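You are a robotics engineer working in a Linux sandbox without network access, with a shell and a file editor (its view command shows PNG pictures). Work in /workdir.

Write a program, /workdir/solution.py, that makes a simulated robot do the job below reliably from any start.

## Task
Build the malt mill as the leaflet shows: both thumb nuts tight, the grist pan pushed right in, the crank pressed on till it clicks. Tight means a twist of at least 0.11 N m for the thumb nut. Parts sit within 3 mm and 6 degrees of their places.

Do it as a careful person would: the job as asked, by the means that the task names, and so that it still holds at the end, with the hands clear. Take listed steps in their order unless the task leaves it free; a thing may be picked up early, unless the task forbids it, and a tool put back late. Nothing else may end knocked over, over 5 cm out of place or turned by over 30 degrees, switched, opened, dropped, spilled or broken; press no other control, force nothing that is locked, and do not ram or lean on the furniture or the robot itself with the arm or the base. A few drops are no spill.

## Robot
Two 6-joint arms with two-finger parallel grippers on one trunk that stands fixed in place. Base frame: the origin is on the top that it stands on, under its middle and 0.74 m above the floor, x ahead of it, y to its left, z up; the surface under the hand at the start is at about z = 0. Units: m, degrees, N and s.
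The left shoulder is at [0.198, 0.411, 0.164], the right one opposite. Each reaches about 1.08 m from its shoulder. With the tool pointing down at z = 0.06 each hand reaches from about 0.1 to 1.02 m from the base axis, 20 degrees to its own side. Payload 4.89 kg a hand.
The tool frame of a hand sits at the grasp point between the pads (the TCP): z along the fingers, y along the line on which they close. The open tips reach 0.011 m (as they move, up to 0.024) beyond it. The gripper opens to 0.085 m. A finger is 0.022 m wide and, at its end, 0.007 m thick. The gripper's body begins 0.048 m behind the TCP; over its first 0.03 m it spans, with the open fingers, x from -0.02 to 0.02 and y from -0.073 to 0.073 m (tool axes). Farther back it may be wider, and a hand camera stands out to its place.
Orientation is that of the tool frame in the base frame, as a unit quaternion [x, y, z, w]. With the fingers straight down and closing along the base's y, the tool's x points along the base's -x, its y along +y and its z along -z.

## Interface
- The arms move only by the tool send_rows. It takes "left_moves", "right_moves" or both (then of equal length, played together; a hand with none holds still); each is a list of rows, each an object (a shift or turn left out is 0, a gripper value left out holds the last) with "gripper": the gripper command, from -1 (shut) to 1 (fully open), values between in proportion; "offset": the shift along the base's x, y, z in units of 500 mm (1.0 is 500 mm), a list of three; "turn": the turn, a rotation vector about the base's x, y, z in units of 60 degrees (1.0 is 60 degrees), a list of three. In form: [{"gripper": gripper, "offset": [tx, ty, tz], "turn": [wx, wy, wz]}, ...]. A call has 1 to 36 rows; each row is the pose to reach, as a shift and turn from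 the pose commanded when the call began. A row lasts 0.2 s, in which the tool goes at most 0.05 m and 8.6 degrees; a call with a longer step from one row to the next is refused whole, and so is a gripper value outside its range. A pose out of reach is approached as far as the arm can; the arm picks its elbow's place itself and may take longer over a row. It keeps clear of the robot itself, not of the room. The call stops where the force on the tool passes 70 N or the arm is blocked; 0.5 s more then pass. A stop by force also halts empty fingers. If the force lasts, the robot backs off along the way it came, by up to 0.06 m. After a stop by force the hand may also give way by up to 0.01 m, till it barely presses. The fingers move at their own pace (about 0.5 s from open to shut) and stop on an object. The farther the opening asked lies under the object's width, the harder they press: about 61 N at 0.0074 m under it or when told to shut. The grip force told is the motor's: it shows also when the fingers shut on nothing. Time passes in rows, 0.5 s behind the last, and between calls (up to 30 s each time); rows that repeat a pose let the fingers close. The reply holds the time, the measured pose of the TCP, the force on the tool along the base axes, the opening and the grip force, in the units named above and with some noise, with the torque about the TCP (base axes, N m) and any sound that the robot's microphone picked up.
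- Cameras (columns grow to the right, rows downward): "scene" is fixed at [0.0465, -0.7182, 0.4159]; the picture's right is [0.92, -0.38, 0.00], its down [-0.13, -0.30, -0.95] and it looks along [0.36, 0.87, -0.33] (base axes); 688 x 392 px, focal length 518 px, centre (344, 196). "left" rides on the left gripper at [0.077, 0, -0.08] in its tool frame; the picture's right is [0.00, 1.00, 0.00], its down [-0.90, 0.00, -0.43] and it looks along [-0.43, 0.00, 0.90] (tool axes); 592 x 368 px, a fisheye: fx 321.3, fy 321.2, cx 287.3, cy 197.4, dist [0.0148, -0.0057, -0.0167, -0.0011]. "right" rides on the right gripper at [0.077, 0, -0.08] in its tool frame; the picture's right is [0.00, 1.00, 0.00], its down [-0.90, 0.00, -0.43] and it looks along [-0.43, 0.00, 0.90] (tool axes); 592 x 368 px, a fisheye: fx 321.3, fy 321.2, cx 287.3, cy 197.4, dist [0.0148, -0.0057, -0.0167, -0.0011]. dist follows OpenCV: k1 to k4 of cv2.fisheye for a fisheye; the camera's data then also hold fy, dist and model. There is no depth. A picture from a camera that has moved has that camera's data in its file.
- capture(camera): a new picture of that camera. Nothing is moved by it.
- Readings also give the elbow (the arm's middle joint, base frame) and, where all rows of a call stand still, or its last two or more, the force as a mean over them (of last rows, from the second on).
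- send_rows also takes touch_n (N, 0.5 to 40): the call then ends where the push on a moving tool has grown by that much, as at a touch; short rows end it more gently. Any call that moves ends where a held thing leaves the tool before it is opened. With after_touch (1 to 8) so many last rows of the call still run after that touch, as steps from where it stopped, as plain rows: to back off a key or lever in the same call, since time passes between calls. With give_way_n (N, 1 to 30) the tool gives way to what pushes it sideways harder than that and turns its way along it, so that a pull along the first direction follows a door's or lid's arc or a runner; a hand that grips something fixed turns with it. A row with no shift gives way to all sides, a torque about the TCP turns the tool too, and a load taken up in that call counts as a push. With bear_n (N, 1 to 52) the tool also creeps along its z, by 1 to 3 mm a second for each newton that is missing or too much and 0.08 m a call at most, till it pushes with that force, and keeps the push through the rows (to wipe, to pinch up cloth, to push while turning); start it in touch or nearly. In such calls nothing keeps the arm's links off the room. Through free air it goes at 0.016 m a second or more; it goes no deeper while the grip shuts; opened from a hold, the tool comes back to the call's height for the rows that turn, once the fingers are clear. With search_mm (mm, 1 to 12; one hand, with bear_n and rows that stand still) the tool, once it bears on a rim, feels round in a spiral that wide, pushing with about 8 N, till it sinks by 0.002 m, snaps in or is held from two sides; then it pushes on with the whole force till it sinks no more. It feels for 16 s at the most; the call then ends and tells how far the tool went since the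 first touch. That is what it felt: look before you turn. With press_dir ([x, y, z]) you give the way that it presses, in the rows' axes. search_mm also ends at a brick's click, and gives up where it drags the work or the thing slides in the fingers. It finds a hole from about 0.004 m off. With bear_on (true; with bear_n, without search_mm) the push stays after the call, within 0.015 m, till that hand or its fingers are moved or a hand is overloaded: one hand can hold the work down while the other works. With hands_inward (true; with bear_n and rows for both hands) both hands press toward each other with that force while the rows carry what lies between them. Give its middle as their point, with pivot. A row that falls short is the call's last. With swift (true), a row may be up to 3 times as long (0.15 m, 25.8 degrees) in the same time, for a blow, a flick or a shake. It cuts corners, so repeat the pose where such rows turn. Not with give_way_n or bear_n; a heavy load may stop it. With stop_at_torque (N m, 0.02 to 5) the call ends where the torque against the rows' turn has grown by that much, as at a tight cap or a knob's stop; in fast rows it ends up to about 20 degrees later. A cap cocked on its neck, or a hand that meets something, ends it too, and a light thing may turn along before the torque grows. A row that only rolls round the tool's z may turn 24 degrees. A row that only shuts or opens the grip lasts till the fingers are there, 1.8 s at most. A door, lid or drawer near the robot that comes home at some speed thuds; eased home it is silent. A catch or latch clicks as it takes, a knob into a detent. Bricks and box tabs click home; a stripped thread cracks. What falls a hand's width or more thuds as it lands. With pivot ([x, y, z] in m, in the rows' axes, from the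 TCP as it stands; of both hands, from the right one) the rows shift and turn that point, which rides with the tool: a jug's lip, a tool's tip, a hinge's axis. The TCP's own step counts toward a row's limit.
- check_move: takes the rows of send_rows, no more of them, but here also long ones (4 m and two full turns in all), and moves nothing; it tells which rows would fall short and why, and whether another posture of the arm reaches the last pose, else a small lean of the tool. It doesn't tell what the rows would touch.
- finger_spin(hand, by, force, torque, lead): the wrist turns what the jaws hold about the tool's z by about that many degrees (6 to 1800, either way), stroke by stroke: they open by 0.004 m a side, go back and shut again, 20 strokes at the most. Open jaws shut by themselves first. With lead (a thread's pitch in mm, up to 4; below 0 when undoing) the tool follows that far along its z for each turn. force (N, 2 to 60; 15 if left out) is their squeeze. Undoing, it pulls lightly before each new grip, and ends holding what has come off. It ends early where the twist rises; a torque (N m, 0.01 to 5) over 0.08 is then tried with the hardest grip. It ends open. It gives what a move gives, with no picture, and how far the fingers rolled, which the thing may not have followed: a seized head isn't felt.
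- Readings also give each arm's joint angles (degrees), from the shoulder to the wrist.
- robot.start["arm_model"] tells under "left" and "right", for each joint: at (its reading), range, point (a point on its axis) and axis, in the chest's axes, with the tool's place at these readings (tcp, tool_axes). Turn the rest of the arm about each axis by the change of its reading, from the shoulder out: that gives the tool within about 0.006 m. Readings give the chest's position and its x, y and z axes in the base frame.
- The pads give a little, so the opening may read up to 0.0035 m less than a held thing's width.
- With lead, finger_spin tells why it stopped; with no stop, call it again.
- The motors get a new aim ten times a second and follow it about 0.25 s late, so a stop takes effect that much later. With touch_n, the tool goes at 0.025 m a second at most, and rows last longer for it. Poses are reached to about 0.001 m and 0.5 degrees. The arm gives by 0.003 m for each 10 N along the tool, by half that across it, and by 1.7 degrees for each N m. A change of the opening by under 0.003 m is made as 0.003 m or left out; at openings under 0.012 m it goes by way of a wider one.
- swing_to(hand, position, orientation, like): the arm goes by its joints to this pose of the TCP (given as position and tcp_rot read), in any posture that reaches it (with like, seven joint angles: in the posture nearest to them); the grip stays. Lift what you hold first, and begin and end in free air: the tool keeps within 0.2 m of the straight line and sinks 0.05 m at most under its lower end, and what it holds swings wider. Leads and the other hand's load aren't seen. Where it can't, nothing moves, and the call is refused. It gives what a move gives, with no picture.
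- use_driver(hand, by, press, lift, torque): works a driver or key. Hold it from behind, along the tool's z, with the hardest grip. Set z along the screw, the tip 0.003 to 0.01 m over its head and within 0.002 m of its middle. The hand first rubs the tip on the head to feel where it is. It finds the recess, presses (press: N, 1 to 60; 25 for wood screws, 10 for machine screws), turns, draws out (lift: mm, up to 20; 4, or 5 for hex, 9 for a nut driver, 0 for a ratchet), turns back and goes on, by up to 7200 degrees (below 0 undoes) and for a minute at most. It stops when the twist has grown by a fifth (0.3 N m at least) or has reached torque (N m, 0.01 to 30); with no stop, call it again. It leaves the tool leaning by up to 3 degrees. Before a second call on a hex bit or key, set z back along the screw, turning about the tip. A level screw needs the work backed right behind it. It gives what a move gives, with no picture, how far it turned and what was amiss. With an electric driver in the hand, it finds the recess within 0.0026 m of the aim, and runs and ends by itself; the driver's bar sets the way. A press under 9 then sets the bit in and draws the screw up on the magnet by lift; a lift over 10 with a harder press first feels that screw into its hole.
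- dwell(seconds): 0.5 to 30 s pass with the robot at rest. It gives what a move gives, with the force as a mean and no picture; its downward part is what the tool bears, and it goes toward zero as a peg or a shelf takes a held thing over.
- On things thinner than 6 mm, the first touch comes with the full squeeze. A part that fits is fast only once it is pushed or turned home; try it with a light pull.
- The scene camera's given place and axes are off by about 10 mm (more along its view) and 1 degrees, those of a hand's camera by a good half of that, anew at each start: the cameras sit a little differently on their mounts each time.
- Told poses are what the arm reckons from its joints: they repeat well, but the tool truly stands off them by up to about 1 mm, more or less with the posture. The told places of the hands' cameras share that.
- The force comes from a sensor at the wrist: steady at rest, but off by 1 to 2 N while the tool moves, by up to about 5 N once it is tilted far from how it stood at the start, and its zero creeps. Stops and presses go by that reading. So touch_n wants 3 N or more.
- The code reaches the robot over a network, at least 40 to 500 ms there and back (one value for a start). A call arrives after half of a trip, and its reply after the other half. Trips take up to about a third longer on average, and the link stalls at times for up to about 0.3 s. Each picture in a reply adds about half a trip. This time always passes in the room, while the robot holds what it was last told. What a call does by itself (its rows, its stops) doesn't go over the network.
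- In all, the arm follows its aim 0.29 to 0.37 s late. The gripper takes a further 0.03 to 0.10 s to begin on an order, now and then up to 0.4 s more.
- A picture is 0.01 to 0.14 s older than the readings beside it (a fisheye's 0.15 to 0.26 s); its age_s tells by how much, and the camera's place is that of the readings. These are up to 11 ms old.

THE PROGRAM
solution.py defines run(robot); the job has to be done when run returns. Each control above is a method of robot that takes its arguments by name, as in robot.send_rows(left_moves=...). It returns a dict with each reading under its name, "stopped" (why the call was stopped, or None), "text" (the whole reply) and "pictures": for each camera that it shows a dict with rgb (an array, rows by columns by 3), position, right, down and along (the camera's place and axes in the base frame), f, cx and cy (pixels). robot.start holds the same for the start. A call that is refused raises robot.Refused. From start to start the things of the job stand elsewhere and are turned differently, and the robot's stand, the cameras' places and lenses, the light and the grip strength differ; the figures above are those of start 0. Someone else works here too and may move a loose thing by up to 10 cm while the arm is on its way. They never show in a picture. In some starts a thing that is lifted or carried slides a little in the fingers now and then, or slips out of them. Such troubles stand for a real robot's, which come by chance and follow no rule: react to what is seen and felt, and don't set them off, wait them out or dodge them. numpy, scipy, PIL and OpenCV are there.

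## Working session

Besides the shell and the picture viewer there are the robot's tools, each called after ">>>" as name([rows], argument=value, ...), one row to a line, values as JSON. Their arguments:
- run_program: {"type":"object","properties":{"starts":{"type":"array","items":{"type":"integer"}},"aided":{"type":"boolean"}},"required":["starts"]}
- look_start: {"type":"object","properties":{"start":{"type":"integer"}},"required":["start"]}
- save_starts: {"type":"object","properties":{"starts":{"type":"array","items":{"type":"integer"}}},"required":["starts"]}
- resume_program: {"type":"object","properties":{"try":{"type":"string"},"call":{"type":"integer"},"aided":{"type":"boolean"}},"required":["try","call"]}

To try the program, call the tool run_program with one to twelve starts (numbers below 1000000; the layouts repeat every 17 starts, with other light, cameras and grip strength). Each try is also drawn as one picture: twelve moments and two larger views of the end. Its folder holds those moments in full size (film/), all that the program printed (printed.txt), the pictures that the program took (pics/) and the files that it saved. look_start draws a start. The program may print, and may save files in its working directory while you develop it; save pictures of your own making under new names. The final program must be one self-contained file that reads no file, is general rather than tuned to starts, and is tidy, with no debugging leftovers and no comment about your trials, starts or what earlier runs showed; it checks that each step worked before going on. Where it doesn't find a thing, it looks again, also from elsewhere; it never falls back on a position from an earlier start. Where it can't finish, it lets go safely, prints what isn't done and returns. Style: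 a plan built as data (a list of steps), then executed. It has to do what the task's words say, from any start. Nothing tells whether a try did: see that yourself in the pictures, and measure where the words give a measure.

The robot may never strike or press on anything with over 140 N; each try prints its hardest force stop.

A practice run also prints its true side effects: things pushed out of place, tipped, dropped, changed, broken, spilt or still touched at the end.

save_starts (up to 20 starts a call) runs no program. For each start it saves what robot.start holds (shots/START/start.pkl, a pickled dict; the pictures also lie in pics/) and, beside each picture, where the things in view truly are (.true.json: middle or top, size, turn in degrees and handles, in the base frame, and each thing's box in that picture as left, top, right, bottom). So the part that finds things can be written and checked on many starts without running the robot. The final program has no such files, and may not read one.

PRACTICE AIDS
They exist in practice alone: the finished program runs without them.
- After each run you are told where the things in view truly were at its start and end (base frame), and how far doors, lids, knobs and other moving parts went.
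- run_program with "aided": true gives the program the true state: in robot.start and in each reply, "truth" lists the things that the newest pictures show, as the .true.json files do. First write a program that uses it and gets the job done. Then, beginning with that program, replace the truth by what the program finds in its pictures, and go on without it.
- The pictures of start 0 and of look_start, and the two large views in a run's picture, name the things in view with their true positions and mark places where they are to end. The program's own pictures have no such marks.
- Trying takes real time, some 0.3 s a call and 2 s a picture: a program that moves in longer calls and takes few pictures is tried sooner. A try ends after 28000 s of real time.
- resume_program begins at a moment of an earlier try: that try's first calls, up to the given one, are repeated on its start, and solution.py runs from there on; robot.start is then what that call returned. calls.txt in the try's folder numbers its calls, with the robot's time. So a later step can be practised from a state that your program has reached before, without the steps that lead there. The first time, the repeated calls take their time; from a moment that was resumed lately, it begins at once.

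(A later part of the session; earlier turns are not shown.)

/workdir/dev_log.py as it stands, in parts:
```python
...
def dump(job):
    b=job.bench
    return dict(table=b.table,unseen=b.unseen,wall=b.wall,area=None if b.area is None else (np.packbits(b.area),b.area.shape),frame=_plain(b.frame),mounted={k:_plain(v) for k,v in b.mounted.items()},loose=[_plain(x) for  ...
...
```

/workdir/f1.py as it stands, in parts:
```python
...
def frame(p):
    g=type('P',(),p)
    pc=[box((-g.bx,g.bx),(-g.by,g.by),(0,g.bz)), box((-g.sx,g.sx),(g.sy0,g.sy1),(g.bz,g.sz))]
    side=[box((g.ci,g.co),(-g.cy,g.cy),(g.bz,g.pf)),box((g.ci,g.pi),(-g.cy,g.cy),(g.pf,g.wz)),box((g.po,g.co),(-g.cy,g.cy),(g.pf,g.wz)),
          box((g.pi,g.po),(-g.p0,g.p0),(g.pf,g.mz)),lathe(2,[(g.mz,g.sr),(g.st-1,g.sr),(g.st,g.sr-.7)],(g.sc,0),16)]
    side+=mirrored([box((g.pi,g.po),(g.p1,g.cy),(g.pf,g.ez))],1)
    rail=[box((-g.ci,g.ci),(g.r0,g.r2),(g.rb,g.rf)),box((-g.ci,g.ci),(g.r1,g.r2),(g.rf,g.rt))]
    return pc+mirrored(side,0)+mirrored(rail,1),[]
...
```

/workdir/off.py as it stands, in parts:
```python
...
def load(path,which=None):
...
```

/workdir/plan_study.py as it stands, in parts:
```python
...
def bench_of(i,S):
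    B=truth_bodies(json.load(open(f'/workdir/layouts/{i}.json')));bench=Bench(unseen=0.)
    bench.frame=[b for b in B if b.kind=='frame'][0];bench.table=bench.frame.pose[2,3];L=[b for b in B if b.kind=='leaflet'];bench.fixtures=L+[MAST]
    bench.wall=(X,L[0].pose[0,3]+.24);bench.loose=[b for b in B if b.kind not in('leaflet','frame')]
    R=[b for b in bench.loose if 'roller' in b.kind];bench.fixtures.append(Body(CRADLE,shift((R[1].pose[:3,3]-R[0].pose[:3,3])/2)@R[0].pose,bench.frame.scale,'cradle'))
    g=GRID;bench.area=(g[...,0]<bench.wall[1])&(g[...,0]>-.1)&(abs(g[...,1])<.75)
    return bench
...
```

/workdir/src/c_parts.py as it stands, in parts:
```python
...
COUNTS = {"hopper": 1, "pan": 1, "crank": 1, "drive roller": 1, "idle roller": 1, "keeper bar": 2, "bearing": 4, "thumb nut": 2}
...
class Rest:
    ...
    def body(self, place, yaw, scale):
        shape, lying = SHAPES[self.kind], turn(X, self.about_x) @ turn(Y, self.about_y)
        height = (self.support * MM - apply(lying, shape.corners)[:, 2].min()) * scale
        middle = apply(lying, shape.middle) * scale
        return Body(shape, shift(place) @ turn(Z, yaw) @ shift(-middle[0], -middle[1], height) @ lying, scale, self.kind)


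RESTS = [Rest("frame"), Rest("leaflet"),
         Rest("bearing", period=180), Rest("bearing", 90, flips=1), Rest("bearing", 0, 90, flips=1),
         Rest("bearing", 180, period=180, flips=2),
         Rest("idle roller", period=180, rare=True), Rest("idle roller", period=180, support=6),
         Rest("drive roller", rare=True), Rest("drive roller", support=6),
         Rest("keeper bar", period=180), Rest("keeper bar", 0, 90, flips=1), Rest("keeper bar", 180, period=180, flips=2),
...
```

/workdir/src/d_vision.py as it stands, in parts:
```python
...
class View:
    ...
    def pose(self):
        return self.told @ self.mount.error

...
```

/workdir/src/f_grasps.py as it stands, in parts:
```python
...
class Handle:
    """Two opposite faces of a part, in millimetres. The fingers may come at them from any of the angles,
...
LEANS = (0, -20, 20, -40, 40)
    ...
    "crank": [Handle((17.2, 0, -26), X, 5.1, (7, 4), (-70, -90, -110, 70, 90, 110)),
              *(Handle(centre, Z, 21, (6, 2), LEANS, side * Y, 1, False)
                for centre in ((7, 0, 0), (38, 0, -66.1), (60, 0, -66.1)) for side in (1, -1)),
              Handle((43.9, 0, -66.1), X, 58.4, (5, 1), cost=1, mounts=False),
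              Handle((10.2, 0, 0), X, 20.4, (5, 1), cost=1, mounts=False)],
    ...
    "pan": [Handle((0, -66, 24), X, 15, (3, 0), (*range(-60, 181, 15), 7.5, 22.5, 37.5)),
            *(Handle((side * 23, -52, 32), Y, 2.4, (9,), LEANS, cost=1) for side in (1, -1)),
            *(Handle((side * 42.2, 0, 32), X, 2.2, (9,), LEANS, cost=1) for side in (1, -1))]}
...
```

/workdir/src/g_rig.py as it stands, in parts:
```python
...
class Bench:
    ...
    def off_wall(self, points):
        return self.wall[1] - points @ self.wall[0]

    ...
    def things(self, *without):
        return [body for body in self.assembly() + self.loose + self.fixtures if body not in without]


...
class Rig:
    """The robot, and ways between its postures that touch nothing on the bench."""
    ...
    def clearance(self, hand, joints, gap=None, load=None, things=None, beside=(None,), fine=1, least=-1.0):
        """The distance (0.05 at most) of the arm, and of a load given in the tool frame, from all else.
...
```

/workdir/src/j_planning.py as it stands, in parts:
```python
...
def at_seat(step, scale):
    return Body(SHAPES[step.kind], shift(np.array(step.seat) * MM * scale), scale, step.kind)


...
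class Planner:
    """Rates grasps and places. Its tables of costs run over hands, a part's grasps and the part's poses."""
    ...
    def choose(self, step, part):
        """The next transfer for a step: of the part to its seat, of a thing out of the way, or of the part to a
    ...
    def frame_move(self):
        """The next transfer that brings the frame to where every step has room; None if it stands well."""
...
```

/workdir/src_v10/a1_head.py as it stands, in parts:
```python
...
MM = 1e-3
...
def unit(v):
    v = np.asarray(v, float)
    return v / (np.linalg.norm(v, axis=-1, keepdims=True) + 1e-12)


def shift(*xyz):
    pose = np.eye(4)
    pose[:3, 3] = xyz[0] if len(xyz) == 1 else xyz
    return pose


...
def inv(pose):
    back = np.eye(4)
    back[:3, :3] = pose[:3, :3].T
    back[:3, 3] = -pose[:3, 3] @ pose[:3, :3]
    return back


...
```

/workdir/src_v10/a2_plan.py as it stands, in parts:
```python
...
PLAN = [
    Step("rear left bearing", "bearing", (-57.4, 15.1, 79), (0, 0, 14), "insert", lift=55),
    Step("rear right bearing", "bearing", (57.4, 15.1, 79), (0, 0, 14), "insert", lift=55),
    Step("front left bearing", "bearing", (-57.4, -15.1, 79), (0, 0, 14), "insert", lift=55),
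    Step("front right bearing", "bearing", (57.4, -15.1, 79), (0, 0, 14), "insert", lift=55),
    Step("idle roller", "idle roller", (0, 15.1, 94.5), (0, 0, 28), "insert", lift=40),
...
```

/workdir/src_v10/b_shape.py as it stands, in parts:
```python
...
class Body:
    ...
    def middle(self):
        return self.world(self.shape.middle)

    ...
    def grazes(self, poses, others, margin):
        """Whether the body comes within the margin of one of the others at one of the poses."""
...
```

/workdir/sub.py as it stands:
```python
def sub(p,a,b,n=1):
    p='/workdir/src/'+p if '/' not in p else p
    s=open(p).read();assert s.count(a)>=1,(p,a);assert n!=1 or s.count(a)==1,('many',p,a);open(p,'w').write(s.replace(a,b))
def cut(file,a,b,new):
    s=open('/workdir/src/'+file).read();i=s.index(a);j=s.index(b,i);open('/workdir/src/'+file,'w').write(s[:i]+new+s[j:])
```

```bash
cd /workdir && cat src/g_rig.py
```

```text
# ---------------------------------------------------------------- moving the robot

TRAVEL_CLEARANCE = 0.02
PARKINGS = np.array([*((bearing, -15, 100, 85, 90, 0) for bearing in (-55, -100, -150)),
                     *((bearing, -20, 62, 42, 90, 0) for bearing in (-15, 25))], float)
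HEADROOM = 0.115  # over the tallest loose part, wherever that may have been moved
TRAVEL_HEIGHTS = (HEADROOM, 0.155, 0.2, 0.25, 0.32, 0.4)
MAST = Body(mast_shape(), np.eye(4), kind="mast")


@dataclass
class Bench:
    """What is known to stand around the robot. Things not yet found may reach up to the unseen height;
    mounted parts are posed in the mill's frame; the area holds the grid's cells that belong to the table;
    the wall behind the table is given by its normal and its distance."""
    table: float = -0.005
    unseen: float = 0.3
    wall: tuple = (X, 0.7)
    area: np.ndarray = None
    frame: Body = None
    mounted: dict = field(default_factory=dict)
    loose: list = field(default_factory=list)
    fixtures: list = field(default_factory=lambda: [MAST])

    def off_wall(self, points):
        return self.wall[1] - points @ self.wall[0]

    def on_frame(self, part):
        return part.world(part.shape.corners)[:, 2].min() > self.table + 0.012

    def placed(self, part):
        return part.at(self.frame.pose @ part.pose)

    def assembly(self):
        return [self.frame, *map(self.placed, self.mounted.values())] if self.frame else []

    def things(self, *without):
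        return [body for body in self.assembly() + self.loose + self.fixtures if body not in without]


def other(hand):
    return HANDS[1 - HANDS.index(hand)]


def load_spheres(load):
    """Spheres of no size all over a load, if there is one."""
    return np.insert(load.feelers, 3, 0, 1) if load else np.zeros((0, 4))


def loaded_hand(gap, load):
    return np.r_[hand_spheres(gap), load_spheres(load)]


def postures_along(stops, degrees):
    return np.vstack([np.linspace(a, b, int(abs(b - a).max() / degrees) + 2) for a, b in zip(stops, stops[1:])])


def detour(stops, through):
    """The shortest way from the first posture to the second by legs between the stops that are free; or None."""
    weighted = stops * [1, 1, 0.7, 0.3, 0.3, 0.15]
    lengths, free = cdist(weighted, weighted) ** 1.2, set()
    lengths[lengths > np.sort(lengths)[:, :16].max(1, keepdims=True)] = 0
    for _ in range(500):
        before = dijkstra(lengths, directed=False, indices=1, return_predecessors=True)[1]
        path = [0]
        while before[path[-1]] >= 0:
            path.append(before[path[-1]])
        if len(path) == 1:
            break
        for a, b in zip(path, path[1:]):
            if (a, b) not in free and through(stops[[a, b]]) is None:
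                lengths[a, b] = lengths[b, a] = 0
                break
            free.add((a, b))
        else:
            return through(stops[path])
    return None


def gripper_row(gap):
    return {} if gap is None else {"gripper": float(np.clip(2 * gap / OPEN - 1, -1, 1))}


class Rig:
    """The robot, and ways between its postures that touch nothing on the bench."""

    def __init__(self, robot, bench):
        self.robot, self.bench, self.state = robot, bench, dict(robot.start)
        self.arms = {hand: Arm(hand, robot.start) for hand in HANDS}
        self.mounts = {hand: Mount(CAMERA.copy()) for hand in HANDS}
        self.camera_offsets = {hand: [] for hand in HANDS}
        self.held = {hand: None for hand in HANDS}
        self.heard = ""
        plate = Shape([box((-101, 101), (-96, 96), (-20, 0))], step=50)
        self.plates = [Body(plate, shift(arm.base * [1, 1, 0])) for arm in self.arms.values()]
        foot = Shape([lathe(2, [(-15, 76), (230, 76)], sides=12)], step=50)
        self.feet = [Body(foot, plate.pose) for plate in self.plates]
        self.scene_camera = np.r_[robot.start["pictures"]["scene"]["position"], 0.05]
        self.parkings = {hand: PARKINGS[self.off_itself(hand, PARKINGS, beside=PARKINGS) > 0.01] for hand in HANDS}
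        self.random = np.random.default_rng(0)

    # -------- readings

    def tool(self, hand):
        pose = shift(self.state[f"{hand}_position"])
        pose[:3, :3] = Rotation.from_quat(self.state[f"{hand}_tcp_rot"]).as_matrix()
        return pose

    def joints(self, hand):
        return np.delete(self.state[f"{hand}_joint angles"], 2)

    def gap(self, hand):
        return float(np.clip(self.state[f"{hand}_finger_gap"], 0, OPEN))

    def force(self, hand):
        return np.array(self.state[f"{hand}_contact_force"])

    # -------- room

    def robot_spheres(self, hand, joints=None):
        centres, radii, tool = self.arms[hand].spheres(self.joints(hand) if joints is None else joints)
        gripper = hand_spheres(self.gap(hand))
        spheres = np.r_[np.c_[centres[0], radii], np.c_[apply(tool[0], gripper[:, :3]), gripper[:, 3]]]
        load = self.held[hand] if joints is None else None
        return spheres if load is None else np.r_[spheres, [[*apply(tool[0], load.middle), load.radius]]]

    def rise(self, poses, gap=0.0, load=None, height=HEADROOM):
        """How far tool poses have to go up for the gripper and a load to be that high over the table."""
        spheres = loaded_hand(gap, load)
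        lowest = (poses[..., 2, :3] @ spheres[:, :3].T - spheres[:, 3]).min(-1) + poses[..., 2, 3]
        return np.maximum(0, self.bench.table + height - lowest)

    def arm_spheres(self, hand, joints, carried):
        """Centres (postures x spheres x 3) and radii of the links' spheres and of those carried in the tool frame."""
        links, radii, tools = self.arms[hand].spheres(joints)
        centres = np.einsum("nij,kj->nki", tools[:, :3, :3], carried[:, :3]) + tools[:, None, :3, 3]
        return np.concatenate([links, centres], 1), np.r_[radii, carried[:, 3]]

    def off_itself(self, hand, joints, load=None, beside=(None,)):
        """About how much farther from itself the robot is than it has to keep.
        The other arm may stand in the best of the postures beside."""
        carried = np.r_[BULK, load_spheres(load)[:32]]
        centres, radii = self.arm_spheres(hand, joints, carried)
        gaps = [np.full(len(centres), -1.0)]
        for posture in beside:
            tight = gaps[0] < 0.07
            far = self.robot_spheres(other(hand), posture)
            far = np.r_[far[(far[:, 3] > 0.015) | (np.arange(len(far)) % 4 == 0)], [self.scene_camera]]
            nearest = (cdist(centres[tight].reshape(-1, 3), far[:, :3]) - far[:, 3]).min(1, initial=1)
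            gaps[0][tight] = np.maximum(gaps[0][tight], (nearest.reshape(-1, len(radii)) - radii).min(1, initial=1))
        for own, limb in ((slice(UPPER), slice(WRIST, None)), (slice(UPPER, WRIST - 2), slice(-len(carried), None))):
            distances = np.linalg.norm(centres[:, limb, None] - centres[:, None, own], axis=3)
            gaps.append((distances - radii[own] - radii[limb, None]).min((1, 2)))
        return np.min(gaps, 0) - 0.009

    def clearance(self, hand, joints, gap=None, load=None, things=None, beside=(None,), fine=1, least=-1.0):
        """The distance (0.05 at most) of the arm, and of a load given in the tool frame, from all else.

        The fingers' and the load's distance counts fine times over. Postures of NaN, and those that come to
        the least or less, are given as -1."""
        joints = np.atleast_2d(joints)
        result = np.full(len(joints), -1.0)
        rows = np.flatnonzero(~np.isnan(joints).any(1))
        if not len(rows):
            return result
        centres, radii = self.arm_spheres(hand, joints[rows], loaded_hand(self.gap(hand) if gap is None else gap, load))
        index = np.arange(len(radii))
        times = np.select([radii < 0.009, index < SHOULDER], [fine, 3], 1)  # the shoulder only turns on the spot
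        bonus = np.select([index < FOOT, radii > 0.045], [1, -0.003])

        def from_room():
            floor = self.bench.table + self.bench.unseen * (index >= ELBOW)
            return ((np.minimum(centres[..., 2] - floor, self.bench.off_wall(centres)) - radii + bonus) * times).min(1)

        def from_body(body):
            return ((body.clearance(centres, np.broadcast_to(radii, centres.shape[:2])) + bonus) * times).min(1)

        def from_itself():
            return self.off_itself(hand, joints[rows], load, beside)

        bodies = self.bench.things() if things is None else things
        free = np.full(len(rows), 0.05)
        for test in [from_room, *(partial(from_body, body) for body in bodies), from_itself]:
            free = np.minimum(free, test())
            keep = free > least
            rows, centres, free = rows[keep], centres[keep], free[keep]
            if not len(rows):
                break
        result[rows] = free
        return result

    def route(self, hand, start, goal, gap, load):
        """Postures that lead from start to goal clear of everything, no higher than need be; or None."""
        arm = self.arms[hand]
        ends = arm.tool([start, goal])
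        slack = self.clearance(hand, [start, goal], gap, load) - 0.002
        if slack[1] < -0.005:
            return None

        def through(stops, room=TRAVEL_CLEARANCE):
            way = postures_along(stops, 1.5)
            tools = arm.tool(way)
            need = np.minimum(room, np.min(
                [slack[k] + 0.15 * np.linalg.norm(tools[:, :3, 3] - ends[k, :3, 3], axis=1) for k in (0, 1)], 0))
            return way if all((self.clearance(hand, way[part], gap, load, least=need.min()) >= need[part]).all()
                              for part in (slice(0, None, 8), slice(None))) else None

        def raised(joints, pose, height):
            rise = self.rise(pose, gap, load, height)
            return arm.solve(shift(0, 0, rise) @ pose)[0] if rise > 5 * MM else joints

        def over_the_top():
            for height in TRAVEL_HEIGHTS:
                up, down = raised(start, ends[0], height), raised(goal, ends[1], height)
                yield [start, up, down, goal]
                if load and height <= 0.2 and not np.isnan([up, down]).any():
                    vias = [shift(aside) @ pose for pose in arm.tool(np.linspace(up, down, 4)[1:3])
                            for aside in np.r_[0.08 * COMPASS[::2], 0.16 * COMPASS]]
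                    yield from ([start, up, via, down, goal] for via in arm.solve(vias))

        def ways():
            if np.linalg.norm(ends[0, :2, 3] - ends[1, :2, 3]) < 0.035 and apart(*ends)[1] < 15:
                yield through([start, goal], 0.004)
            options = [stops for stops in over_the_top() if not np.isnan(stops).any()]
            if load:
                options = [options[k] for k in np.argsort(self.hazards(hand, options, load))]
            yield from map(through, options)
            for room in (TRAVEL_CLEARANCE, 0.01):
                stops = self.random_postures(hand, start, goal, gap, load)
                stops = np.vstack([start, goal, stops[self.clearance(hand, stops, gap, load, least=room / 2) > 0]])
                yield detour(stops, partial(through, room=room))

        return next((way for way in ways() if way is not None), None)

    def hazards(self, hand, options, load):
        """How ill a fall of the load would end, summed along each way: worse from high up and near larger things."""
        outlines = [footprint(body) for body in self.bench.things() + self.feet if body.radius > 0.06]
        spots = GRID[::2, ::2] / MM
        inside = np.zeros(spots.shape[:2], np.uint8)
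        for outline in outlines:
            cv2.fillConvexPoly(inside, np.int32((outline - spots[0, 0]) * MM / (2 * CELL) + 0.5)[..., ::-1], 1)
        harm = 1 + 6 * np.exp(-cv2.distanceTransform(1 - inside, cv2.DIST_L2, 3) * 2 * CELL / 0.03)
        sums = []
        for stops in options:
            places = self.arms[hand].tool(postures_along(stops, 2)) @ np.r_[load.middle, 1]
            cells = np.clip(np.int32((places[:, :2] - GRID[0, 0]) / (2 * CELL) + 0.5), 0, np.array(harm.shape) - 1)
            sums.append((harm[tuple(cells.T)] * places[:, 2] ** 2)[1:] @ np.linalg.norm(np.diff(places, axis=0), axis=1))
        return sums

    def random_postures(self, hand, start, goal, gap, load):
        """Postures with the tool somewhere over either end of a way, and others high up between them."""
        arm, uniform = self.arms[hand], self.random.uniform
        over = np.repeat(arm.tool([start, goal]), 30, 0)
        over[:, :3, 3] += uniform((-0.07, -0.07, 0.02), (0.07, 0.07, 0.25), (len(over), 3))
        least, most = np.minimum(start, goal) - 25, np.maximum(start, goal) + 25
        high = uniform((least[0], -35, 25, -30, 90, least[5]), (most[0], 55, 140, 30, 90, most[5]), (400, 6))
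        high[:, 3] += high[:, 1] + high[:, 2]
        *_, centre, tools = arm.chain(high)
        sound = (abs(arm.solve(tools) - high).max(1) < 1) & (np.linalg.norm((centre - arm.base)[:, :2], axis=1) > 0.2)
        return np.vstack([arm.solve(over), high[sound & (self.rise(tools, gap, load) == 0)]])

    # -------- controls

    def call(self, control, **arguments):
        try:
            reply = getattr(self.robot, control)(**arguments)
        except self.robot.Refused as refusal:
            raise Setback(f"{control} was refused: {refusal}")
        self.state.update(reply)
        self.heard += str(reply.get("heard") or "")
        if "left the tool" in str(reply.get("stopped")):
            raise Slip("a part slipped out of the fingers")
        return reply

    def send(self, hand, poses, gap=None, **options):
        twists = [between(self.tool(hand), pose) for pose in poses]
        rows = [{"offset": (twist[:3] / 0.5).tolist(), "turn": (np.degrees(twist[3:]) / 60).tolist(), **gripper_row(gap)}
                for twist in twists]
        return self.call("send_rows", **{f"{hand}_moves": rows}, **options)

    def grip(self, hand, gap):
        self.call("send_rows", **{f"{hand}_moves": [gripper_row(gap)]})

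    def follow(self, hand, poses, gap=None, **options):
        """Moves through free air; where anything stops the hand, it goes a few steps back, and that is a setback.

        The arm ignores steps of under a millimetre and lags behind long ones, so the last row is made short."""
        poses = list(poses)
        before = poses[-2] if len(poses) > 1 else self.tool(hand)
        last = apart(before, poses[-1])[0]
        if last > 5 * MM:
            poses.insert(-1, nudge(poses[-1], between(poses[-1], before) * 2.8 * MM / last))
        while poses:
            here = self.tool(hand)
            count = 1
            while count < min(len(poses), 36) and apart(here, poses[count])[1] < 160:
                count += 1
            batch, poses = poses[:count], poses[count:]
            reply = self.send(hand, batch, gap, **options)
            distance, angle = apart(self.tool(hand), batch[-1])
            lag = 1 if "out of reach" in reply["text"] else 5
            if reply["stopped"] or distance > 2.5 * MM * lag or angle > 1.2 * lag:
                passed = np.linalg.norm((np.array(batch) - self.tool(hand)) * [0.2, 0.2, 0.2, 1], axis=(1, 2)).argmin()
                back = [here, *batch][passed::-1]
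                self.send(hand, [*straight(self.tool(hand), back[0], 0.02, 5), *back[1:5]])
                raise Stuck(f"the {hand} arm " + ("met something" if reply["stopped"] else "fell short"))

    def line(self, hand, pose, gap=None, step=0.012, **options):
        self.follow(hand, straight(self.tool(hand), pose, step, 5), gap, **options)

    def feel(self, hand, pose, force):
        """Goes slowly toward a pose, till the push has grown by the force; tells whether it met something."""
        distance = apart(self.tool(hand), pose)[0]
        return bool(self.send(hand, straight(self.tool(hand), pose, max(2.5 * MM, distance / 35)), touch_n=force)["stopped"])

    def press(self, hand, direction, force, **options):
        return self.send(hand, [self.tool(hand)] * 4, bear_n=force, press_dir=list(direction), **options)

    def ease(self, hand, idle):
        """Gives way till the force on the tool is about the idle one again."""
        for _ in range(6):
            push = self.force(hand) - idle
            if np.linalg.norm(push) < 4:
                return
            self.send(hand, [shift(unit(push) * max(1.2 * MM, 0.17 * MM * np.linalg.norm(push))) @ self.tool(hand)])

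    def travel(self, hand, goal, gap=None, **options):
        """Goes to a posture, round whatever stands in the way."""
        start, load = self.joints(hand), self.held[hand]
        way = self.route(hand, start, goal, self.gap(hand) if gap is None else gap, load)
        if way is None:
            raise NoWay(f"no free way for the {hand} arm")
        tools = self.arms[hand].tool(way)
        stride = 0.04 if load is None else 0.022
        pace = [max(distance / stride, angle / 7.5) for distance, angle in map(apart, tools, tools[1:])]
        pace = np.r_[0, np.cumsum(np.maximum(pace, abs(np.diff(way, axis=0)).max(1) / 12) + 1e-9)]
        marks = np.linspace(0, pace[-1], int(pace[-1]) + 2)
        marks = np.sort(np.r_[marks[1:], 0.35 * marks[1], pace[-1] - 0.35 * marks[1]])
        self.follow(hand, self.arms[hand].tool(np.array([np.interp(marks, pace, q) for q in way.T]).T), gap, **options)

    def parked(self, hand, parkings=PARKINGS):
        return abs(parkings - self.joints(hand)).max(1).min() < 3

    def park(self, hand, parkings=None):
        """Takes an arm to the first of some parkings that it gets to; tells whether it stands in one."""
        parkings = self.parkings[hand] if parkings is None else parkings
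        for parking in parkings:
            with suppress(NoWay):
                if not self.parked(hand, parkings):
                    self.travel(hand, parking)
                return True
        return False

    def make_way(self, hand, poses):
        """Parks the other arm where it leaves this hand room for all the tool poses."""
        joints, parkings = self.arms[hand].solve(poses), self.parkings[other(hand)]
        room = np.array([self.clearance(hand, joints, things=[], beside=[parking]).min() for parking in parkings])
        for enough in (room.max() - 0.004, min(0.004, room.max())):
            aside = partial(self.park, other(hand), parkings[room >= enough])
            if aside() or self.park(hand) and aside():
                return
        raise NoWay(f"the {other(hand)} arm can't make way")

    def reach(self, hand, pose, gap=None, **options):
        goal = self.arms[hand].solve(pose)[0]
        if np.isnan(goal).any():
            raise NoWay(f"the {hand} arm doesn't reach there")
        self.travel(hand, goal, gap, **options)

    def capture(self, hand):
        picture = self.call("capture", camera=hand)["pictures"][hand]
        mount = self.mounts[hand]
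        view = View(picture, mount)
        tool = view.told @ inv(CAMERA)
        self.camera_offsets[hand].append((view.told[:3, 3] - self.tool(hand)[:3, 3]) @ tool[:3, :3])
        mount.told[:3, 3] = np.median(self.camera_offsets[hand], 0)
        own = self.robot_spheres(hand, self.joints(hand))
        view.cover(np.r_[own[own[:, 3] > 0.005], self.robot_spheres(other(hand))])
        view.blockers = [(Body(finger_pads(self.gap(hand)), view.tool), 0.3 * MM)]
        return view

    def loads(self):
        return [load.at(self.tool(hand) @ load.pose) for hand, load in self.held.items() if load]
```

```bash
cd /workdir && (OMP_NUM_THREADS=1 python3 plan_study.py 0 1 2 3 4 5 6 7 8 > /tmp/ps1.txt 2>&1 &  OMP_NUM_THREADS=1 python3 plan_study.py 9 10 11 12 13 14 15 16 > /tmp/ps2.txt 2>&1; wait); cat /tmp/ps1.txt /tmp/ps2.txt | cut -c1-260
```

```text
0: strain 13.5 MOVE [ -0. -25.] 0 c0.5 -> 2.6 [17s] l1.0 r1.8 r2.0 l2.2 l1.2 l3.0 l0.9 l1.7 r0.8 r0.8 l3.9 r0.5 l1.3 r4.0 [29s]
1: strain 2.5 [9s] l0.7 r0.8 r0.9 l1.7 l1.2 l2.9 l0.8 r1.7 l0.8 r2.7 r3.8 l0.5 r1.1 l3.8 [23s]
2: strain 2.6 [8s] r0.8 r0.8 l0.9 r1.7 l1.2 r3.0 l0.8 l1.6 r0.8 r0.8 (hopper aside l0.5) l4.0 l0.6 l1.3 l4.0 [23s]
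3: strain inf MOVE [ 25. -50.] 15 c0.5 -> 2.5 [10s] r0.7 r0.8 l0.9 r1.0 l1.1 r2.9 r0.8 r1.3 l0.9 (thumb nut aside r3.8) r0.8 r3.8 r0.5 r1.0 r4.5 [27s]
4: strain inf MOVE [-0. -0.] -15 c0.5 -> 2.5 [11s] r0.7 r0.9 l1.0 r1.9 l1.2 l2.9 l0.8 l0.8 l0.8 l0.9 r3.8 l0.5 r1.4 l4.2 [27s]
5: strain 2.6 [9s] r0.8 r1.0 r3.9 (bearing aside r10.3) l1.8 l1.2 l3.0 l0.8 r2.7 r0.8 r0.8 l4.3 l0.5 (pan aside l3.1) r1.4 r4.0 [26s]
6: strain inf MOVE [0. 0.] 15 c0.5 -> 2.6 [10s] l0.9 r1.6 l3.9 l4.6 l1.2 l3.0 r0.8 r1.4 r0.8 l0.9 l4.1 r0.5 r1.2 r5.9 [23s]
7: strain inf (bearing aside) (bearing aside) MOVE [75. 25.] 0 c0.5 -> 2.7 [94s] l0.8 r1.1 l1.3 l7.9 l1.2 r3.1 r0.8 r0.8 l1.0 (thumb nut aside l3.2) l1.0 r5.3 r0.5 l1.6 l4.6 [109s]
8: strain 2.5 [9s] r0.7 l0.8 l1.5 r2.0 r1.1 l2.9 r1.1 r3.9 l1.0 l4.5 r3.8 l0.5 l1.0 l3.8 [23s]
9: strain inf MOVE [0. 0.] -15 c0.5 -> 2.6 [9s] l0.8 r0.8 l1.2 r4.2 l1.2 l3.0 r0.8 r0.8 l3.5 (thumb nut aside l5.4) r0.8 (crank aside r8.6) r3.9 l0.5 r1.2 r4.1 [33s]
10: strain inf MOVE [-0.  0.] 15 c0.5 -> 2.5 [10s] r0.8 r0.8 l2.1 r3.3 l1.2 l2.9 l0.8 l5.5 r0.8 r0.8 (hopper aside l0.5) l3.8 l0.5 r4.6 r4.0 [30s]
11: strain 2.7 [8s] l0.9 l0.9 l0.9 l1.3 r1.2 r3.1 r0.9 l1.3 l0.9 l0.9 r3.8 l0.6 l1.8 r4.1 [21s]
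12: strain 3.1 [10s] l0.8 r0.8 r0.8 l1.4 l1.2 r3.1 r0.9 r1.9 l0.9 (thumb nut aside r3.0) l0.9 l4.2 r0.5 l1.7 l5.9 [27s]
13: strain 2.5 [8s] l0.8 l0.8 r2.0 r2.0 l1.1 l2.9 l0.8 l1.7 l0.8 none r2.8 r0.5 l3.4 l4.2 [20s]
14: strain inf MOVE [-0. -0.] 15 c0.5 -> 3.0 [12s] r0.9 l1.1 r1.1 r1.9 r1.2 r3.2 r1.9 (keeper bar aside l19.2) l0.8 l0.9 l0.9 l4.4 l0.5 l4.5 l5.5 [30s]
15: strain inf MOVE [25.  0.] -0 c0.5 -> 2.6 [12s] r0.7 l0.9 l1.0 r1.1 l1.3 r2.9 l0.9 r1.9 l0.8 l0.8 (crank aside l5.5) r4.1 l0.5 l1.6 r4.1 [40s]
16: strain 2.5 [8s] l0.7 l0.7 r0.7 l0.8 r1.1 r3.2 l0.8 l0.9 l0.9 l2.6 r4.0 l0.5 l1.1 l3.8 [56s]
```

```bash
cd /workdir && sed -n 1,176p src/b_shape.py | sed -n 75,176p
```

```text
        owner = np.searchsorted(np.cumsum([len(piece) for piece in pieces]), a[edge], "right")
        self.cores = [(piece.mean(0) + piece[::len(piece) // 8 + 1]) / 2 * MM for piece in pieces]
        self.outlines = [np.r_[piece * MM, points[owner == k]] for k, piece in enumerate(pieces)]
        angle = (np.arange(24) + 0.5) * np.pi / 12
        ring = (normal_a[edge][:, None] * np.cos(angle)[:, None]
                + np.cross(along, normal_a[edge])[:, None] * np.sin(angle)[:, None])
        filled = (self.distance((points[:, None] + 0.1 * MM * ring).reshape(-1, 3)) < 0).reshape(-1, 24).sum(1)
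        real = drawn[edge] | np.where(smooth[edge], filled <= 12, (abs(filled - 12) > 1) & (filled < 23))
        edge = edge[real]
        self.points, self.along = points[real], along[real]
        self.ends, self.share = (a[edge], b[edge]), share[real]
        self.normals, self.smooth = (normal_a[edge], normal_b[edge]), smooth[edge]
        self.weight, self.step = np.minimum(1, (length / count / step)[edge]), step

    @cached_property
    def feelers(self):
        """Points spread over the shape's edges, and then over all of it."""
        pairs = np.random.default_rng(0).choice(self.points, (2, 4000)).mean(0)
        return spread(pairs[self.distance(pairs) < 0.1 * MM], 40, spread(self.points, 79, self.points[:1]))

    def distance(self, points):
        """A close lower bound of how far the points lie off the shape; below zero within it."""
        by_faces = np.maximum.reduceat(points @ self.planes[:, :3].T + self.planes[:, 3], self.starts, 1)
        beyond = np.maximum(self.bounds[:, 0] - points[:, None], points[:, None] - self.bounds[:, 1])
        by_bounds = np.linalg.norm(np.maximum(beyond, 0), axis=2)
        return np.where(by_bounds > 0, np.maximum(by_faces, by_bounds), by_faces).min(1)

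    def hides(self, points, eye, margin):
        """Which of the points the shape, grown by the margin, hides from the eye."""
        near = points @ self.planes[:, :3].T + self.planes[:, 3] - margin
        far = eye @ self.planes[:, :3].T + self.planes[:, 3] - margin
        cut = near / (near - far + 1e-15)
        enter = np.maximum.reduceat(np.where(near >= far, cut, 0), self.starts, 1)
        leave = np.minimum.reduceat(np.where(near < far, cut, 1), self.starts, 1)
        return (np.maximum(enter, 0) < np.minimum(leave, 1)).any(1)

    def seen_from(self, eye, most=None):
        a, b = (np.einsum("ij,ij->i", eye - self.points, normal) > 0 for normal in self.normals)
        index = np.flatnonzero(np.where(self.smooth, a != b, a | b))
        if most:
            index = index[::len(index) // most + 1]
        return index[~self.hides(self.points[index], eye, -0.03 * MM)]


@dataclass(eq=False)
class Body:
    """A shape at a pose and a scale, and a margin to be kept from it."""
    shape: Shape
    pose: np.ndarray
    scale: float = 1.0
    kind: str = ""
    margin: float = 0.0

    def at(self, pose):
        return replace(self, pose=pose)

    def local(self, points):
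        return apply(inv(self.pose), points) / self.scale

    def world(self, points):
        return apply(self.pose, np.asarray(points, float) * self.scale)

    @property
    def middle(self):
        return self.world(self.shape.middle)

    @property
    def radius(self):
        return self.shape.radius * self.scale

    def clearance(self, centres, radii):
        """How far each of the spheres stays off the body; 0.05 stands for anything more."""
        gaps, radii = np.full(radii.shape, 0.05), radii + self.margin
        near = np.linalg.norm(centres - self.middle, axis=-1) - radii < self.radius + 0.05
        if near.any():
            gaps[near] = np.minimum(0.05, self.shape.distance(self.local(centres[near])) * self.scale - radii[near])
        return gaps

    @property
    def feelers(self):
        return self.world(self.shape.feelers)

    def grazes(self, poses, others, margin):
        """Whether the body comes within the margin of one of the others at one of the poses."""
        moves = poses @ inv(self.pose)
        swept = np.vstack([apply(move, self.feelers) for move in moves])
        for other in others:
            gap = other.clearance(swept, np.zeros(len(swept))).min()
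            if margin < gap < 0.05:
                met = np.vstack([apply(inv(move), other.feelers) for move in moves])
                gap = self.clearance(met, np.zeros(len(met))).min()
            if gap <= margin:
                return True
        return False

    def hides(self, points, eye, margin):
        sight = unit(points - eye)
        off = np.linalg.norm(np.cross(self.middle - eye, sight), axis=1)
        hidden = off < self.radius + margin
        if hidden.any():
            hidden[hidden] = self.shape.hides(self.local(points[hidden]), self.local(eye), margin)
        return hidden
```

```bash
cd /workdir && cat > monte.py <<'EOF'
# monte.py SEED N [kind]: parts fallen at random places in random rests; repeated choose with ideal execution
import os,copy
__name__='x';exec(open('/workdir/plan_study.py').read())
def ready(i):
    S=pickle.load(open(f'/workdir/shots/{i}/start.pkl','rb'))
    class R: start=S
    bench=bench_of(i,S);rig=Rig(R,bench);P=Planner(rig,bench);f=f'/tmp/ready{i}.pkl'
    if not os.path.exists(f):
        mv=P.frame_move()
        while mv and mv.part.kind!='frame': mv.part.pose=mv.target;mv=P.frame_move()
        if mv: bench.frame.pose=mv.target@inv(mv.source)@bench.frame.pose
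        pickle.dump([b.pose for b in [bench.frame]+bench.loose],open(f,'wb'))
    for b,p in zip([bench.frame]+bench.loose,pickle.load(open(f,'rb'))): b.pose=p
    return bench,rig,P
def setup(seed,only=None):
    rng=np.random.default_rng(seed);i=int(rng.choice([x for x in range(17) if x!=13]));bench,rig,P=ready(i)
    kind=rng.choice(list(COUNTS));kind=only or kind;k=int(rng.choice([j for j,s in enumerate(PLAN) if s.kind==kind and s.lift]));step=PLAN[k]
    for s in PLAN[:k]:
        bench.loose.remove([b for b in bench.loose if b.kind==s.kind][0]);bench.mounted[s.name]=at_seat(s,bench.frame.scale)
    part=[b for b in bench.loose if b.kind==kind][0];rests=[r for r in RESTS if r.kind==kind and not r.support];rest=rests[rng.integers(len(rests))]
    a=part.middle
    for _ in range(3000):
        p=a+(bench.frame.middle-a)*rng.uniform()+rng.normal(0,.07,3);p[2]=bench.table;b=rest.body(p,rng.uniform(0,360),part.scale)
        if bench.off_wall(b.feelers).min()>0 and p[0]>-.02 and not b.grazes(b.pose[None],bench.things(part)+rig.feet,0.0005): break
    part.pose=b.pose
    return i,bench,rig,P,step,part,rest
def trial(seed,only=None):
    i,bench,rig,P,step,part,rest=setup(seed,only);t=time.time()
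    near=min((b.clearance(part.feelers,np.zeros(len(part.feelers))).min(),b.kind or 'foot') for b in bench.things(part)+rig.feet)
    out=[f'{seed} L{i} {part.kind}/{rest.about_x},{rest.about_y} at {(part.middle[:2]*1e3).round()} near {near[1]} {near[0]*1e3:.0f} wall {bench.off_wall(part.feelers).min()*1e3:.0f}:'];ok='LOOP'
    for n in range(9):
        try: tr=P.choose(step,part)
        except Setback as e: ok='FAIL';break
        out.append(f"{'D' if tr.dragged else 'M' if tr.step else 'R' if tr.part is part else 'A'}{tr.hand[0]}{tr.cost:.0f}")
        if tr.step: ok='ok';break
        tr.part.pose=tr.target@inv(tr.source)@tr.part.pose
        if tr.dragged: tr.part.pose=shift(0,0,-MM)@tr.part.pose
    print(ok,*out,f'[{time.time()-t:.0f}s]',flush=True)
if sys.argv[0].endswith('monte.py'):
    for seed in (range(int(sys.argv[1]),int(sys.argv[1])+int(sys.argv[2])) if sys.argv[1]!='l' else map(int,sys.argv[2].split(','))): trial(seed,*sys.argv[3:])
EOF
export OMP_NUM_THREADS=1; (timeout 560 python3 monte.py 0 200 > /tmp/m1.txt 2>&1 & timeout 560 python3 monte.py 1000 200 > /tmp/m2.txt 2>&1; wait); cat /tmp/m1.txt /tmp/m2.txt | awk '{print $1}' | sort | uniq -c; grep -hv '^ok' /tmp/m1.txt /tmp/m2.txt | cut -c1-170
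```

```text
     25 FAIL
    255 ok
FAIL 6 L7 idle roller/0,0 at [ 264. -147.] near frame 1 wall 407: Al1 Al1 Ar1 [6s]
FAIL 12 L9 crank/0,127 at [ 234. -324.] near cradle 29 wall 401: [7s]
FAIL 24 L6 crank/0,127 at [ 235. -169.] near frame 28 wall 533: Dl2 [12s]
FAIL 35 L1 crank/0,127 at [496. -90.] near frame 8 wall 173: Dr3 Al1 [16s]
FAIL 36 L6 pan/0,-90 at [296. 205.] near bearing 50 wall 455: [3s]
FAIL 39 L16 idle roller/0,0 at [ 293. -358.] near thumb nut 3 wall 466: Ar2 Ar1 Al2 [9s]
FAIL 49 L0 crank/0,127 at [197. -13.] near bearing 50 wall 586: Al1 [10s]
FAIL 52 L16 idle roller/0,0 at [ 389. -280.] near frame 3 wall 371: Ar1 Ar2 [3s]
FAIL 61 L6 crank/0,127 at [ 330. -111.] near frame 3 wall 436: Dr4 Dr3 [19s]
FAIL 95 L7 idle roller/0,0 at [ 432. -290.] near leaflet 5 wall 245: Al1 [2s]
FAIL 116 L3 pan/0,-90 at [237. 172.] near bearing 50 wall 471: [3s]
FAIL 1015 L9 crank/-90,0 at [ 142. -309.] near foot 34 wall 470: [7s]
FAIL 1024 L8 crank/0,127 at [ 324. -287.] near frame 29 wall 409: Dl3 [9s]
FAIL 1035 L3 crank/0,127 at [ 124. -118.] near frame 7 wall 613: Dr6 [13s]
FAIL 1037 L6 crank/0,127 at [ 199. -185.] near bearing 50 wall 584: [6s]
FAIL 1043 L10 pan/0,90 at [136. 288.] near bearing 50 wall 534: [3s]
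FAIL 1049 L16 crank/0,127 at [ 298. -472.] near bearing 50 wall 490: [4s]
FAIL 1072 L12 idle roller/0,0 at [ 407. -131.] near frame 11 wall 281: Ar1 [2s]
FAIL 1073 L7 crank/0,127 at [ 269. -351.] near cradle 8 wall 415: Dl3 Ar1 [18s]
FAIL 1076 L7 crank/0,127 at [ 183. -257.] near bearing 50 wall 462: Ar1 [14s]
FAIL 1115 L0 pan/0,-90 at [429. 390.] near bearing 50 wall 322: [3s]
FAIL 1119 L14 keeper bar/180,0 at [453.  83.] near frame 1 wall 236: [1s]
FAIL 1140 L14 pan/0,90 at [447. 209.] near frame 6 wall 229: Dl5 [7s]
FAIL 1153 L0 pan/0,-90 at [421. 517.] near bearing 50 wall 325: [2s]
FAIL 1160 L5 pan/0,-90 at [144. 284.] near foot 36 wall 531: Dr3 [7s]
```

```bash
cd /workdir && cat rests.py | head -40; timeout 300 python3 rests.py 2>&1 | cut -c1-330; grep -h 'crank/0\|pan/\|idle' /tmp/m1.txt /tmp/m2.txt | awk '{print $1,$4,$5}' | sed 's/ at//' | sort | uniq -c
```

```text
import sys;sys.path.insert(0,'/workdir')
from off import *
from scipy.spatial import cKDTree
rng=np.random.default_rng(0)
N=40000;i=np.arange(N)+.5;z=1-2*i/N;ph=i*np.pi*(3-5**.5);U=np.c_[np.sqrt(1-z*z)*np.cos(ph),np.sqrt(1-z*z)*np.sin(ph),z]
nb=cKDTree(U).query(U,60)[1]
for kind in COUNTS:
    sh=SHAPES[kind];P=rng.uniform(sh.corners.min(0),sh.corners.max(0),(200000,3));P=P[sh.distance(P)<0]
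    for wood in ((1,.3,.1) if kind=='crank' else (1,)):
        w=np.where((P[:,0]>.0197)&(P[:,2]<-.04),wood,1);com=np.average(P,0,w)
        h=-((sh.corners-com)@U.T).min(0)  # height of com with U up
        nxt=nb[np.arange(N),h[nb].argmin(1)]
        for _ in range(9): nxt=nxt[nxt]
        ends,cnt=np.unique(nxt,return_counts=True);out=[]
        ups=[r.body((0,0,0),0,1).pose[2,:3]@s[:3,:3] for r in RESTS if r.kind==kind for s in SYMMETRIES[kind]]
        miss=0
        for e,c in sorted(zip(ends,cnt),key=lambda t:-t[1]):
            d=np.degrees(np.arccos(np.clip(np.array(ups)@U[e],-1,1))).min()
            if c>.012*N and len(out)<10 and 'roller' not in kind: out.append(f"{U[e].round(2).tolist()} h{h[e]*1e3:.0f} p{c/N:.2f} off{d:.0f}")
        print(kind,wood,(com*1e3).round(),'|'.join(out))
hopper 1 [-0. -0. 60.] [-0.01, 0.0, -1.0] h42 p0.21 off0|[-1.0, 0.0, 0.01] h45 p0.20 off1|[1.0, -0.0, -0.01] h45 p0.19 off0|[-0.01, -0.96, 0.27] h51 p0.15 off0|[-0.0, 0.96, 0.27] h51 p0.15 off0|[0.0, 0.01, 1.0] h61 p0.10 off0
pan 1 [-0. -6. 15.] [0.0, 0.01, 1.0] h16 p0.39 off0|[-0.01, 0.0, -1.0] h26 p0.29 off0|[1.0, -0.0, -0.01] h44 p0.11 off0|[-1.0, 0.0, 0.01] h44 p0.10 off1|[0.0, -1.0, -0.01] h59 p0.06 off0|[-0.57, 0.82, 0.01] h62 p0.02 off55|[0.59, 0.81, -0.0] h62 p0.02 off54
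crank 1 [ 33.  -0. -46.] [-0.01, -1.0, 0.01] h11 p0.43 off1|[-0.0, 1.0, 0.01] h11 p0.40 off1|[0.97, -0.01, 0.22] h24 p0.07 off1|[-0.74, 0.38, -0.55] h23 p0.05 off22|[-0.8, 0.03, -0.6] h24 p0.02 off2|[-0.79, -0.1, -0.6] h24 p0.01 off6
crank 0.3 [ 23.  -0. -31.] [0.03, -1.0, 0.02] h11 p0.41 off2|[-0.0, 1.0, 0.01] h11 p0.38 off1|[0.97, -0.01, 0.22] h18 p0.13 off1|[-0.74, 0.38, -0.55] h22 p0.05 off22|[-0.8, 0.03, -0.6] h23 p0.02 off2
crank 0.1 [ 17.  -0. -22.] [0.01, 1.0, 0.02] h11 p0.40 off1|[0.01, -1.0, 0.0] h11 p0.38 off1|[0.97, -0.01, 0.22] h14 p0.18 off1|[-0.8, -0.01, -0.61] h22 p0.03 off1
drive roller 1 [ 2. -0. -0.] 
idle roller 1 [-0. -0.  0.] 
keeper bar 1 [-0.  0. 13.] [-1.0, 0.0, 0.01] h8 p0.27 off1|[1.0, -0.0, -0.01] h8 p0.25 off0|[-0.01, 0.0, -1.0] h8 p0.24 off0|[0.0, 0.01, 1.0] h13 p0.20 off0|[-0.0, -1.0, 0.04] h27 p0.01 off88|[-0.0, 1.0, 0.01] h27 p0.01 off90
bearing 1 [-0.  0. 13.] [-1.0, 0.0, 0.01] h8 p0.24 off1|[1.0, -0.0, -0.01] h8 p0.24 off0|[0.01, 1.0, -0.0] h10 p0.18 off0|[-0.02, -1.0, 0.0] h10 p0.17 off1|[0.0, 0.01, 1.0] h13 p0.10 off0|[-0.01, 0.0, -1.0] h20 p0.05 off0
thumb nut 1 [-0.  0.  9.] [-0.01, 0.0, -1.0] h7 p0.22 off0|[0.0, 0.01, 1.0] h9 p0.09 off0|[0.69, -0.72, 0.0] h10 p0.02 off14|[-0.88, -0.48, 0.0] h10 p0.02 off1|[-0.96, 0.28, 0.0] h10 p0.02 off14|[-0.02, -1.0, 0.0] h10 p0.02 off1|[-0.49, 0.87, -0.0] h10 p0.02 off1|[0.96, -0.27, -0.0] h10 p0.02 off15|[0.97, 0.24, -0.0] h10 p0.02 o
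     11 FAIL crank/0,127
      5 FAIL idle roller/0,0
      5 FAIL pan/0,-90
      2 FAIL pan/0,90
      4 ok crank/0,-77
     27 ok idle roller/0,0
      9 ok pan/-90,0
      3 ok pan/0,-90
      4 ok pan/0,0
      4 ok pan/0,90
      8 ok pan/180,0
```

```bash
cd /workdir && cat > e_.py <<'EOF'
from sub import sub, cut
sub('f_grasps.py', '''            *(Handle((side * 23, -52, 32), Y''', '''            Handle((0, -66, 23.8), Z, 16, (3, 0), approach=Y, cost=1, mounts=False),
            *(Handle((side * 23, -52, 32), Y''')
sub('f_grasps.py', '''              Handle((43.9, 0, -66.1), X''', '''              *(Handle((44, 0, -66.1), unit([0, side, 1]), 20.6, (4,), approach=X, cost=2, mounts=False) for side in (1, -1)),
              Handle((43.9, 0, -66.1), X''')
EOF
python3 e_.py; export OMP_NUM_THREADS=1; (python3 monte.py l 12,24,35,36,49,61,116,1024,1035 > /tmp/m3.txt 2>&1 & python3 monte.py l 1037,1043,1049,1073,1076,1115,1140,1153,1160 > /tmp/m4.txt 2>&1; wait); cat /tmp/m3.txt /tmp/m4.txt | cut -c1-170
```

```text
Still running in the background as job /tmp/bash_jobs.1000/eb50241ba9f6 (pid 10729).
```

```bash
cat /tmp/m3.txt /tmp/m4.txt | cut -c1-170; ps aux --sort=-%cpu | head -8 | cut -c1-160; free -m
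```

```text
LOOP 12 L9 crank/0,127 at [ 234. -324.] near cradle 29 wall 401: Rl61 Rr61 Rr61 Rr61 Rr61 Rr61 Rr61 Rr61 Rr61 [162s]
LOOP 24 L6 crank/0,127 at [ 235. -169.] near frame 28 wall 533: Rl61 Rr61 Rr61 Rr61 Rr61 Rr61 Rr61 Rr61 Rr61 [330s]
LOOP 1037 L6 crank/0,127 at [ 199. -185.] near bearing 50 wall 584: Rl61 Rr61 Rr61 Rr61 Rr61 Rr61 Rr61 Rr61 Rr61 [315s]
ok 1043 L10 pan/0,90 at [136. 288.] near bearing 50 wall 534: Rr15 Ml7 [4s]
LOOP 1049 L16 crank/0,127 at [ 298. -472.] near bearing 50 wall 490: Rr61 Rr61 Rr61 Rr61 Rr61 Rr61 Rr61 Rr61 Rr61 [223s]
USER       PID %CPU %MEM    VSZ   RSS TTY      STAT START   TIME COMMAND
root      5350  0.4  0.0      0     0 ?        I    11:39   2:30 [kdamond.0]
root         1  0.3  0.3  66292 14180 ?        S<Ll 07:05   2:56 /process_api --firecracker-init --addr 0.0.0.0:2024 --max-ws-buffer-size 32768 --block-local-co
root        43  0.0  0.0      0     0 ?        SN   07:05   0:07 [khugepaged]
643        876  0.0  0.0   7672  1172 ?        Sl   07:06   0:04 line_io_tools/binary_backend --uid 1000 --gid 1000 --startup-timeout 60 --env {"AWS_CA_BUNDLE":
               total        used        free      shared  buff/cache   available
Mem:            3984         583        3347          13         312        3401
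Swap:              0           0           0
```

```bash
cd /workdir && kill -- -$(cat /tmp/bash_jobs.1000/eb50241ba9f6/pid); cat > e_.py <<'EOF'
from sub import sub, cut
sub('f_grasps.py', '''              *(Handle((44, 0, -66.1), unit([0, side, 1]), 20.6, (4,), approach=X, cost=2, mounts=False) for side in (1, -1)),
''', '')
sub('f_grasps.py', '''Handle(centre, Z, 21, (6, 2), LEANS, side * Y''', '''Handle(centre, Z, 21, (6, 2), (*LEANS, -52, 52), side * Y''')
EOF
python3 e_.py; export OMP_NUM_THREADS=1; (timeout 200 python3 monte.py l 36,116,1115,1140,12,24,35,49,61 > /tmp/m3.txt 2>&1 & timeout 200 python3 monte.py l 1153,1160,1037,1049,1073,1076,1024,1035 > /tmp/m4.txt 2>&1; wait); cat /tmp/m3.txt /tmp/m4.txt | cut -c1-170
```

```text
ok 36 L6 pan/0,-90 at [296. 205.] near bearing 50 wall 455: Rr16 Ml8 [5s]
ok 116 L3 pan/0,-90 at [237. 172.] near bearing 50 wall 471: Rr16 Mr8 [5s]
FAIL 1115 L0 pan/0,-90 at [429. 390.] near bearing 50 wall 322: [4s]
ok 1140 L14 pan/0,90 at [447. 209.] near frame 6 wall 229: Dl5 Rl58 Rl11 Ml3 [22s]
FAIL 12 L9 crank/0,127 at [ 234. -324.] near cradle 29 wall 401: [9s]
FAIL 24 L6 crank/0,127 at [ 235. -169.] near frame 28 wall 533: Dl2 [18s]
FAIL 35 L1 crank/0,127 at [496. -90.] near frame 8 wall 173: Dr3 Al1 [23s]
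FAIL 49 L0 crank/0,127 at [197. -13.] near bearing 50 wall 586: Al1 [12s]
FAIL 61 L6 crank/0,127 at [ 330. -111.] near frame 3 wall 436: Dr4 Dr3 [22s]
ok 1153 L0 pan/0,-90 at [421. 517.] near bearing 50 wall 325: Rl58 Rl9 Mr1 [18s]
FAIL 1160 L5 pan/0,-90 at [144. 284.] near foot 36 wall 531: Dr3 [9s]
FAIL 1037 L6 crank/0,127 at [ 199. -185.] near bearing 50 wall 584: [7s]
FAIL 1049 L16 crank/0,127 at [ 298. -472.] near bearing 50 wall 490: [5s]
FAIL 1073 L7 crank/0,127 at [ 269. -351.] near cradle 8 wall 415: Dl3 Ar1 [25s]
FAIL 1076 L7 crank/0,127 at [ 183. -257.] near bearing 50 wall 462: Ar1 [17s]
FAIL 1024 L8 crank/0,127 at [ 324. -287.] near frame 29 wall 409: Dl3 [12s]
FAIL 1035 L3 crank/0,127 at [ 124. -118.] near frame 7 wall 613: Dr6 [17s]
```

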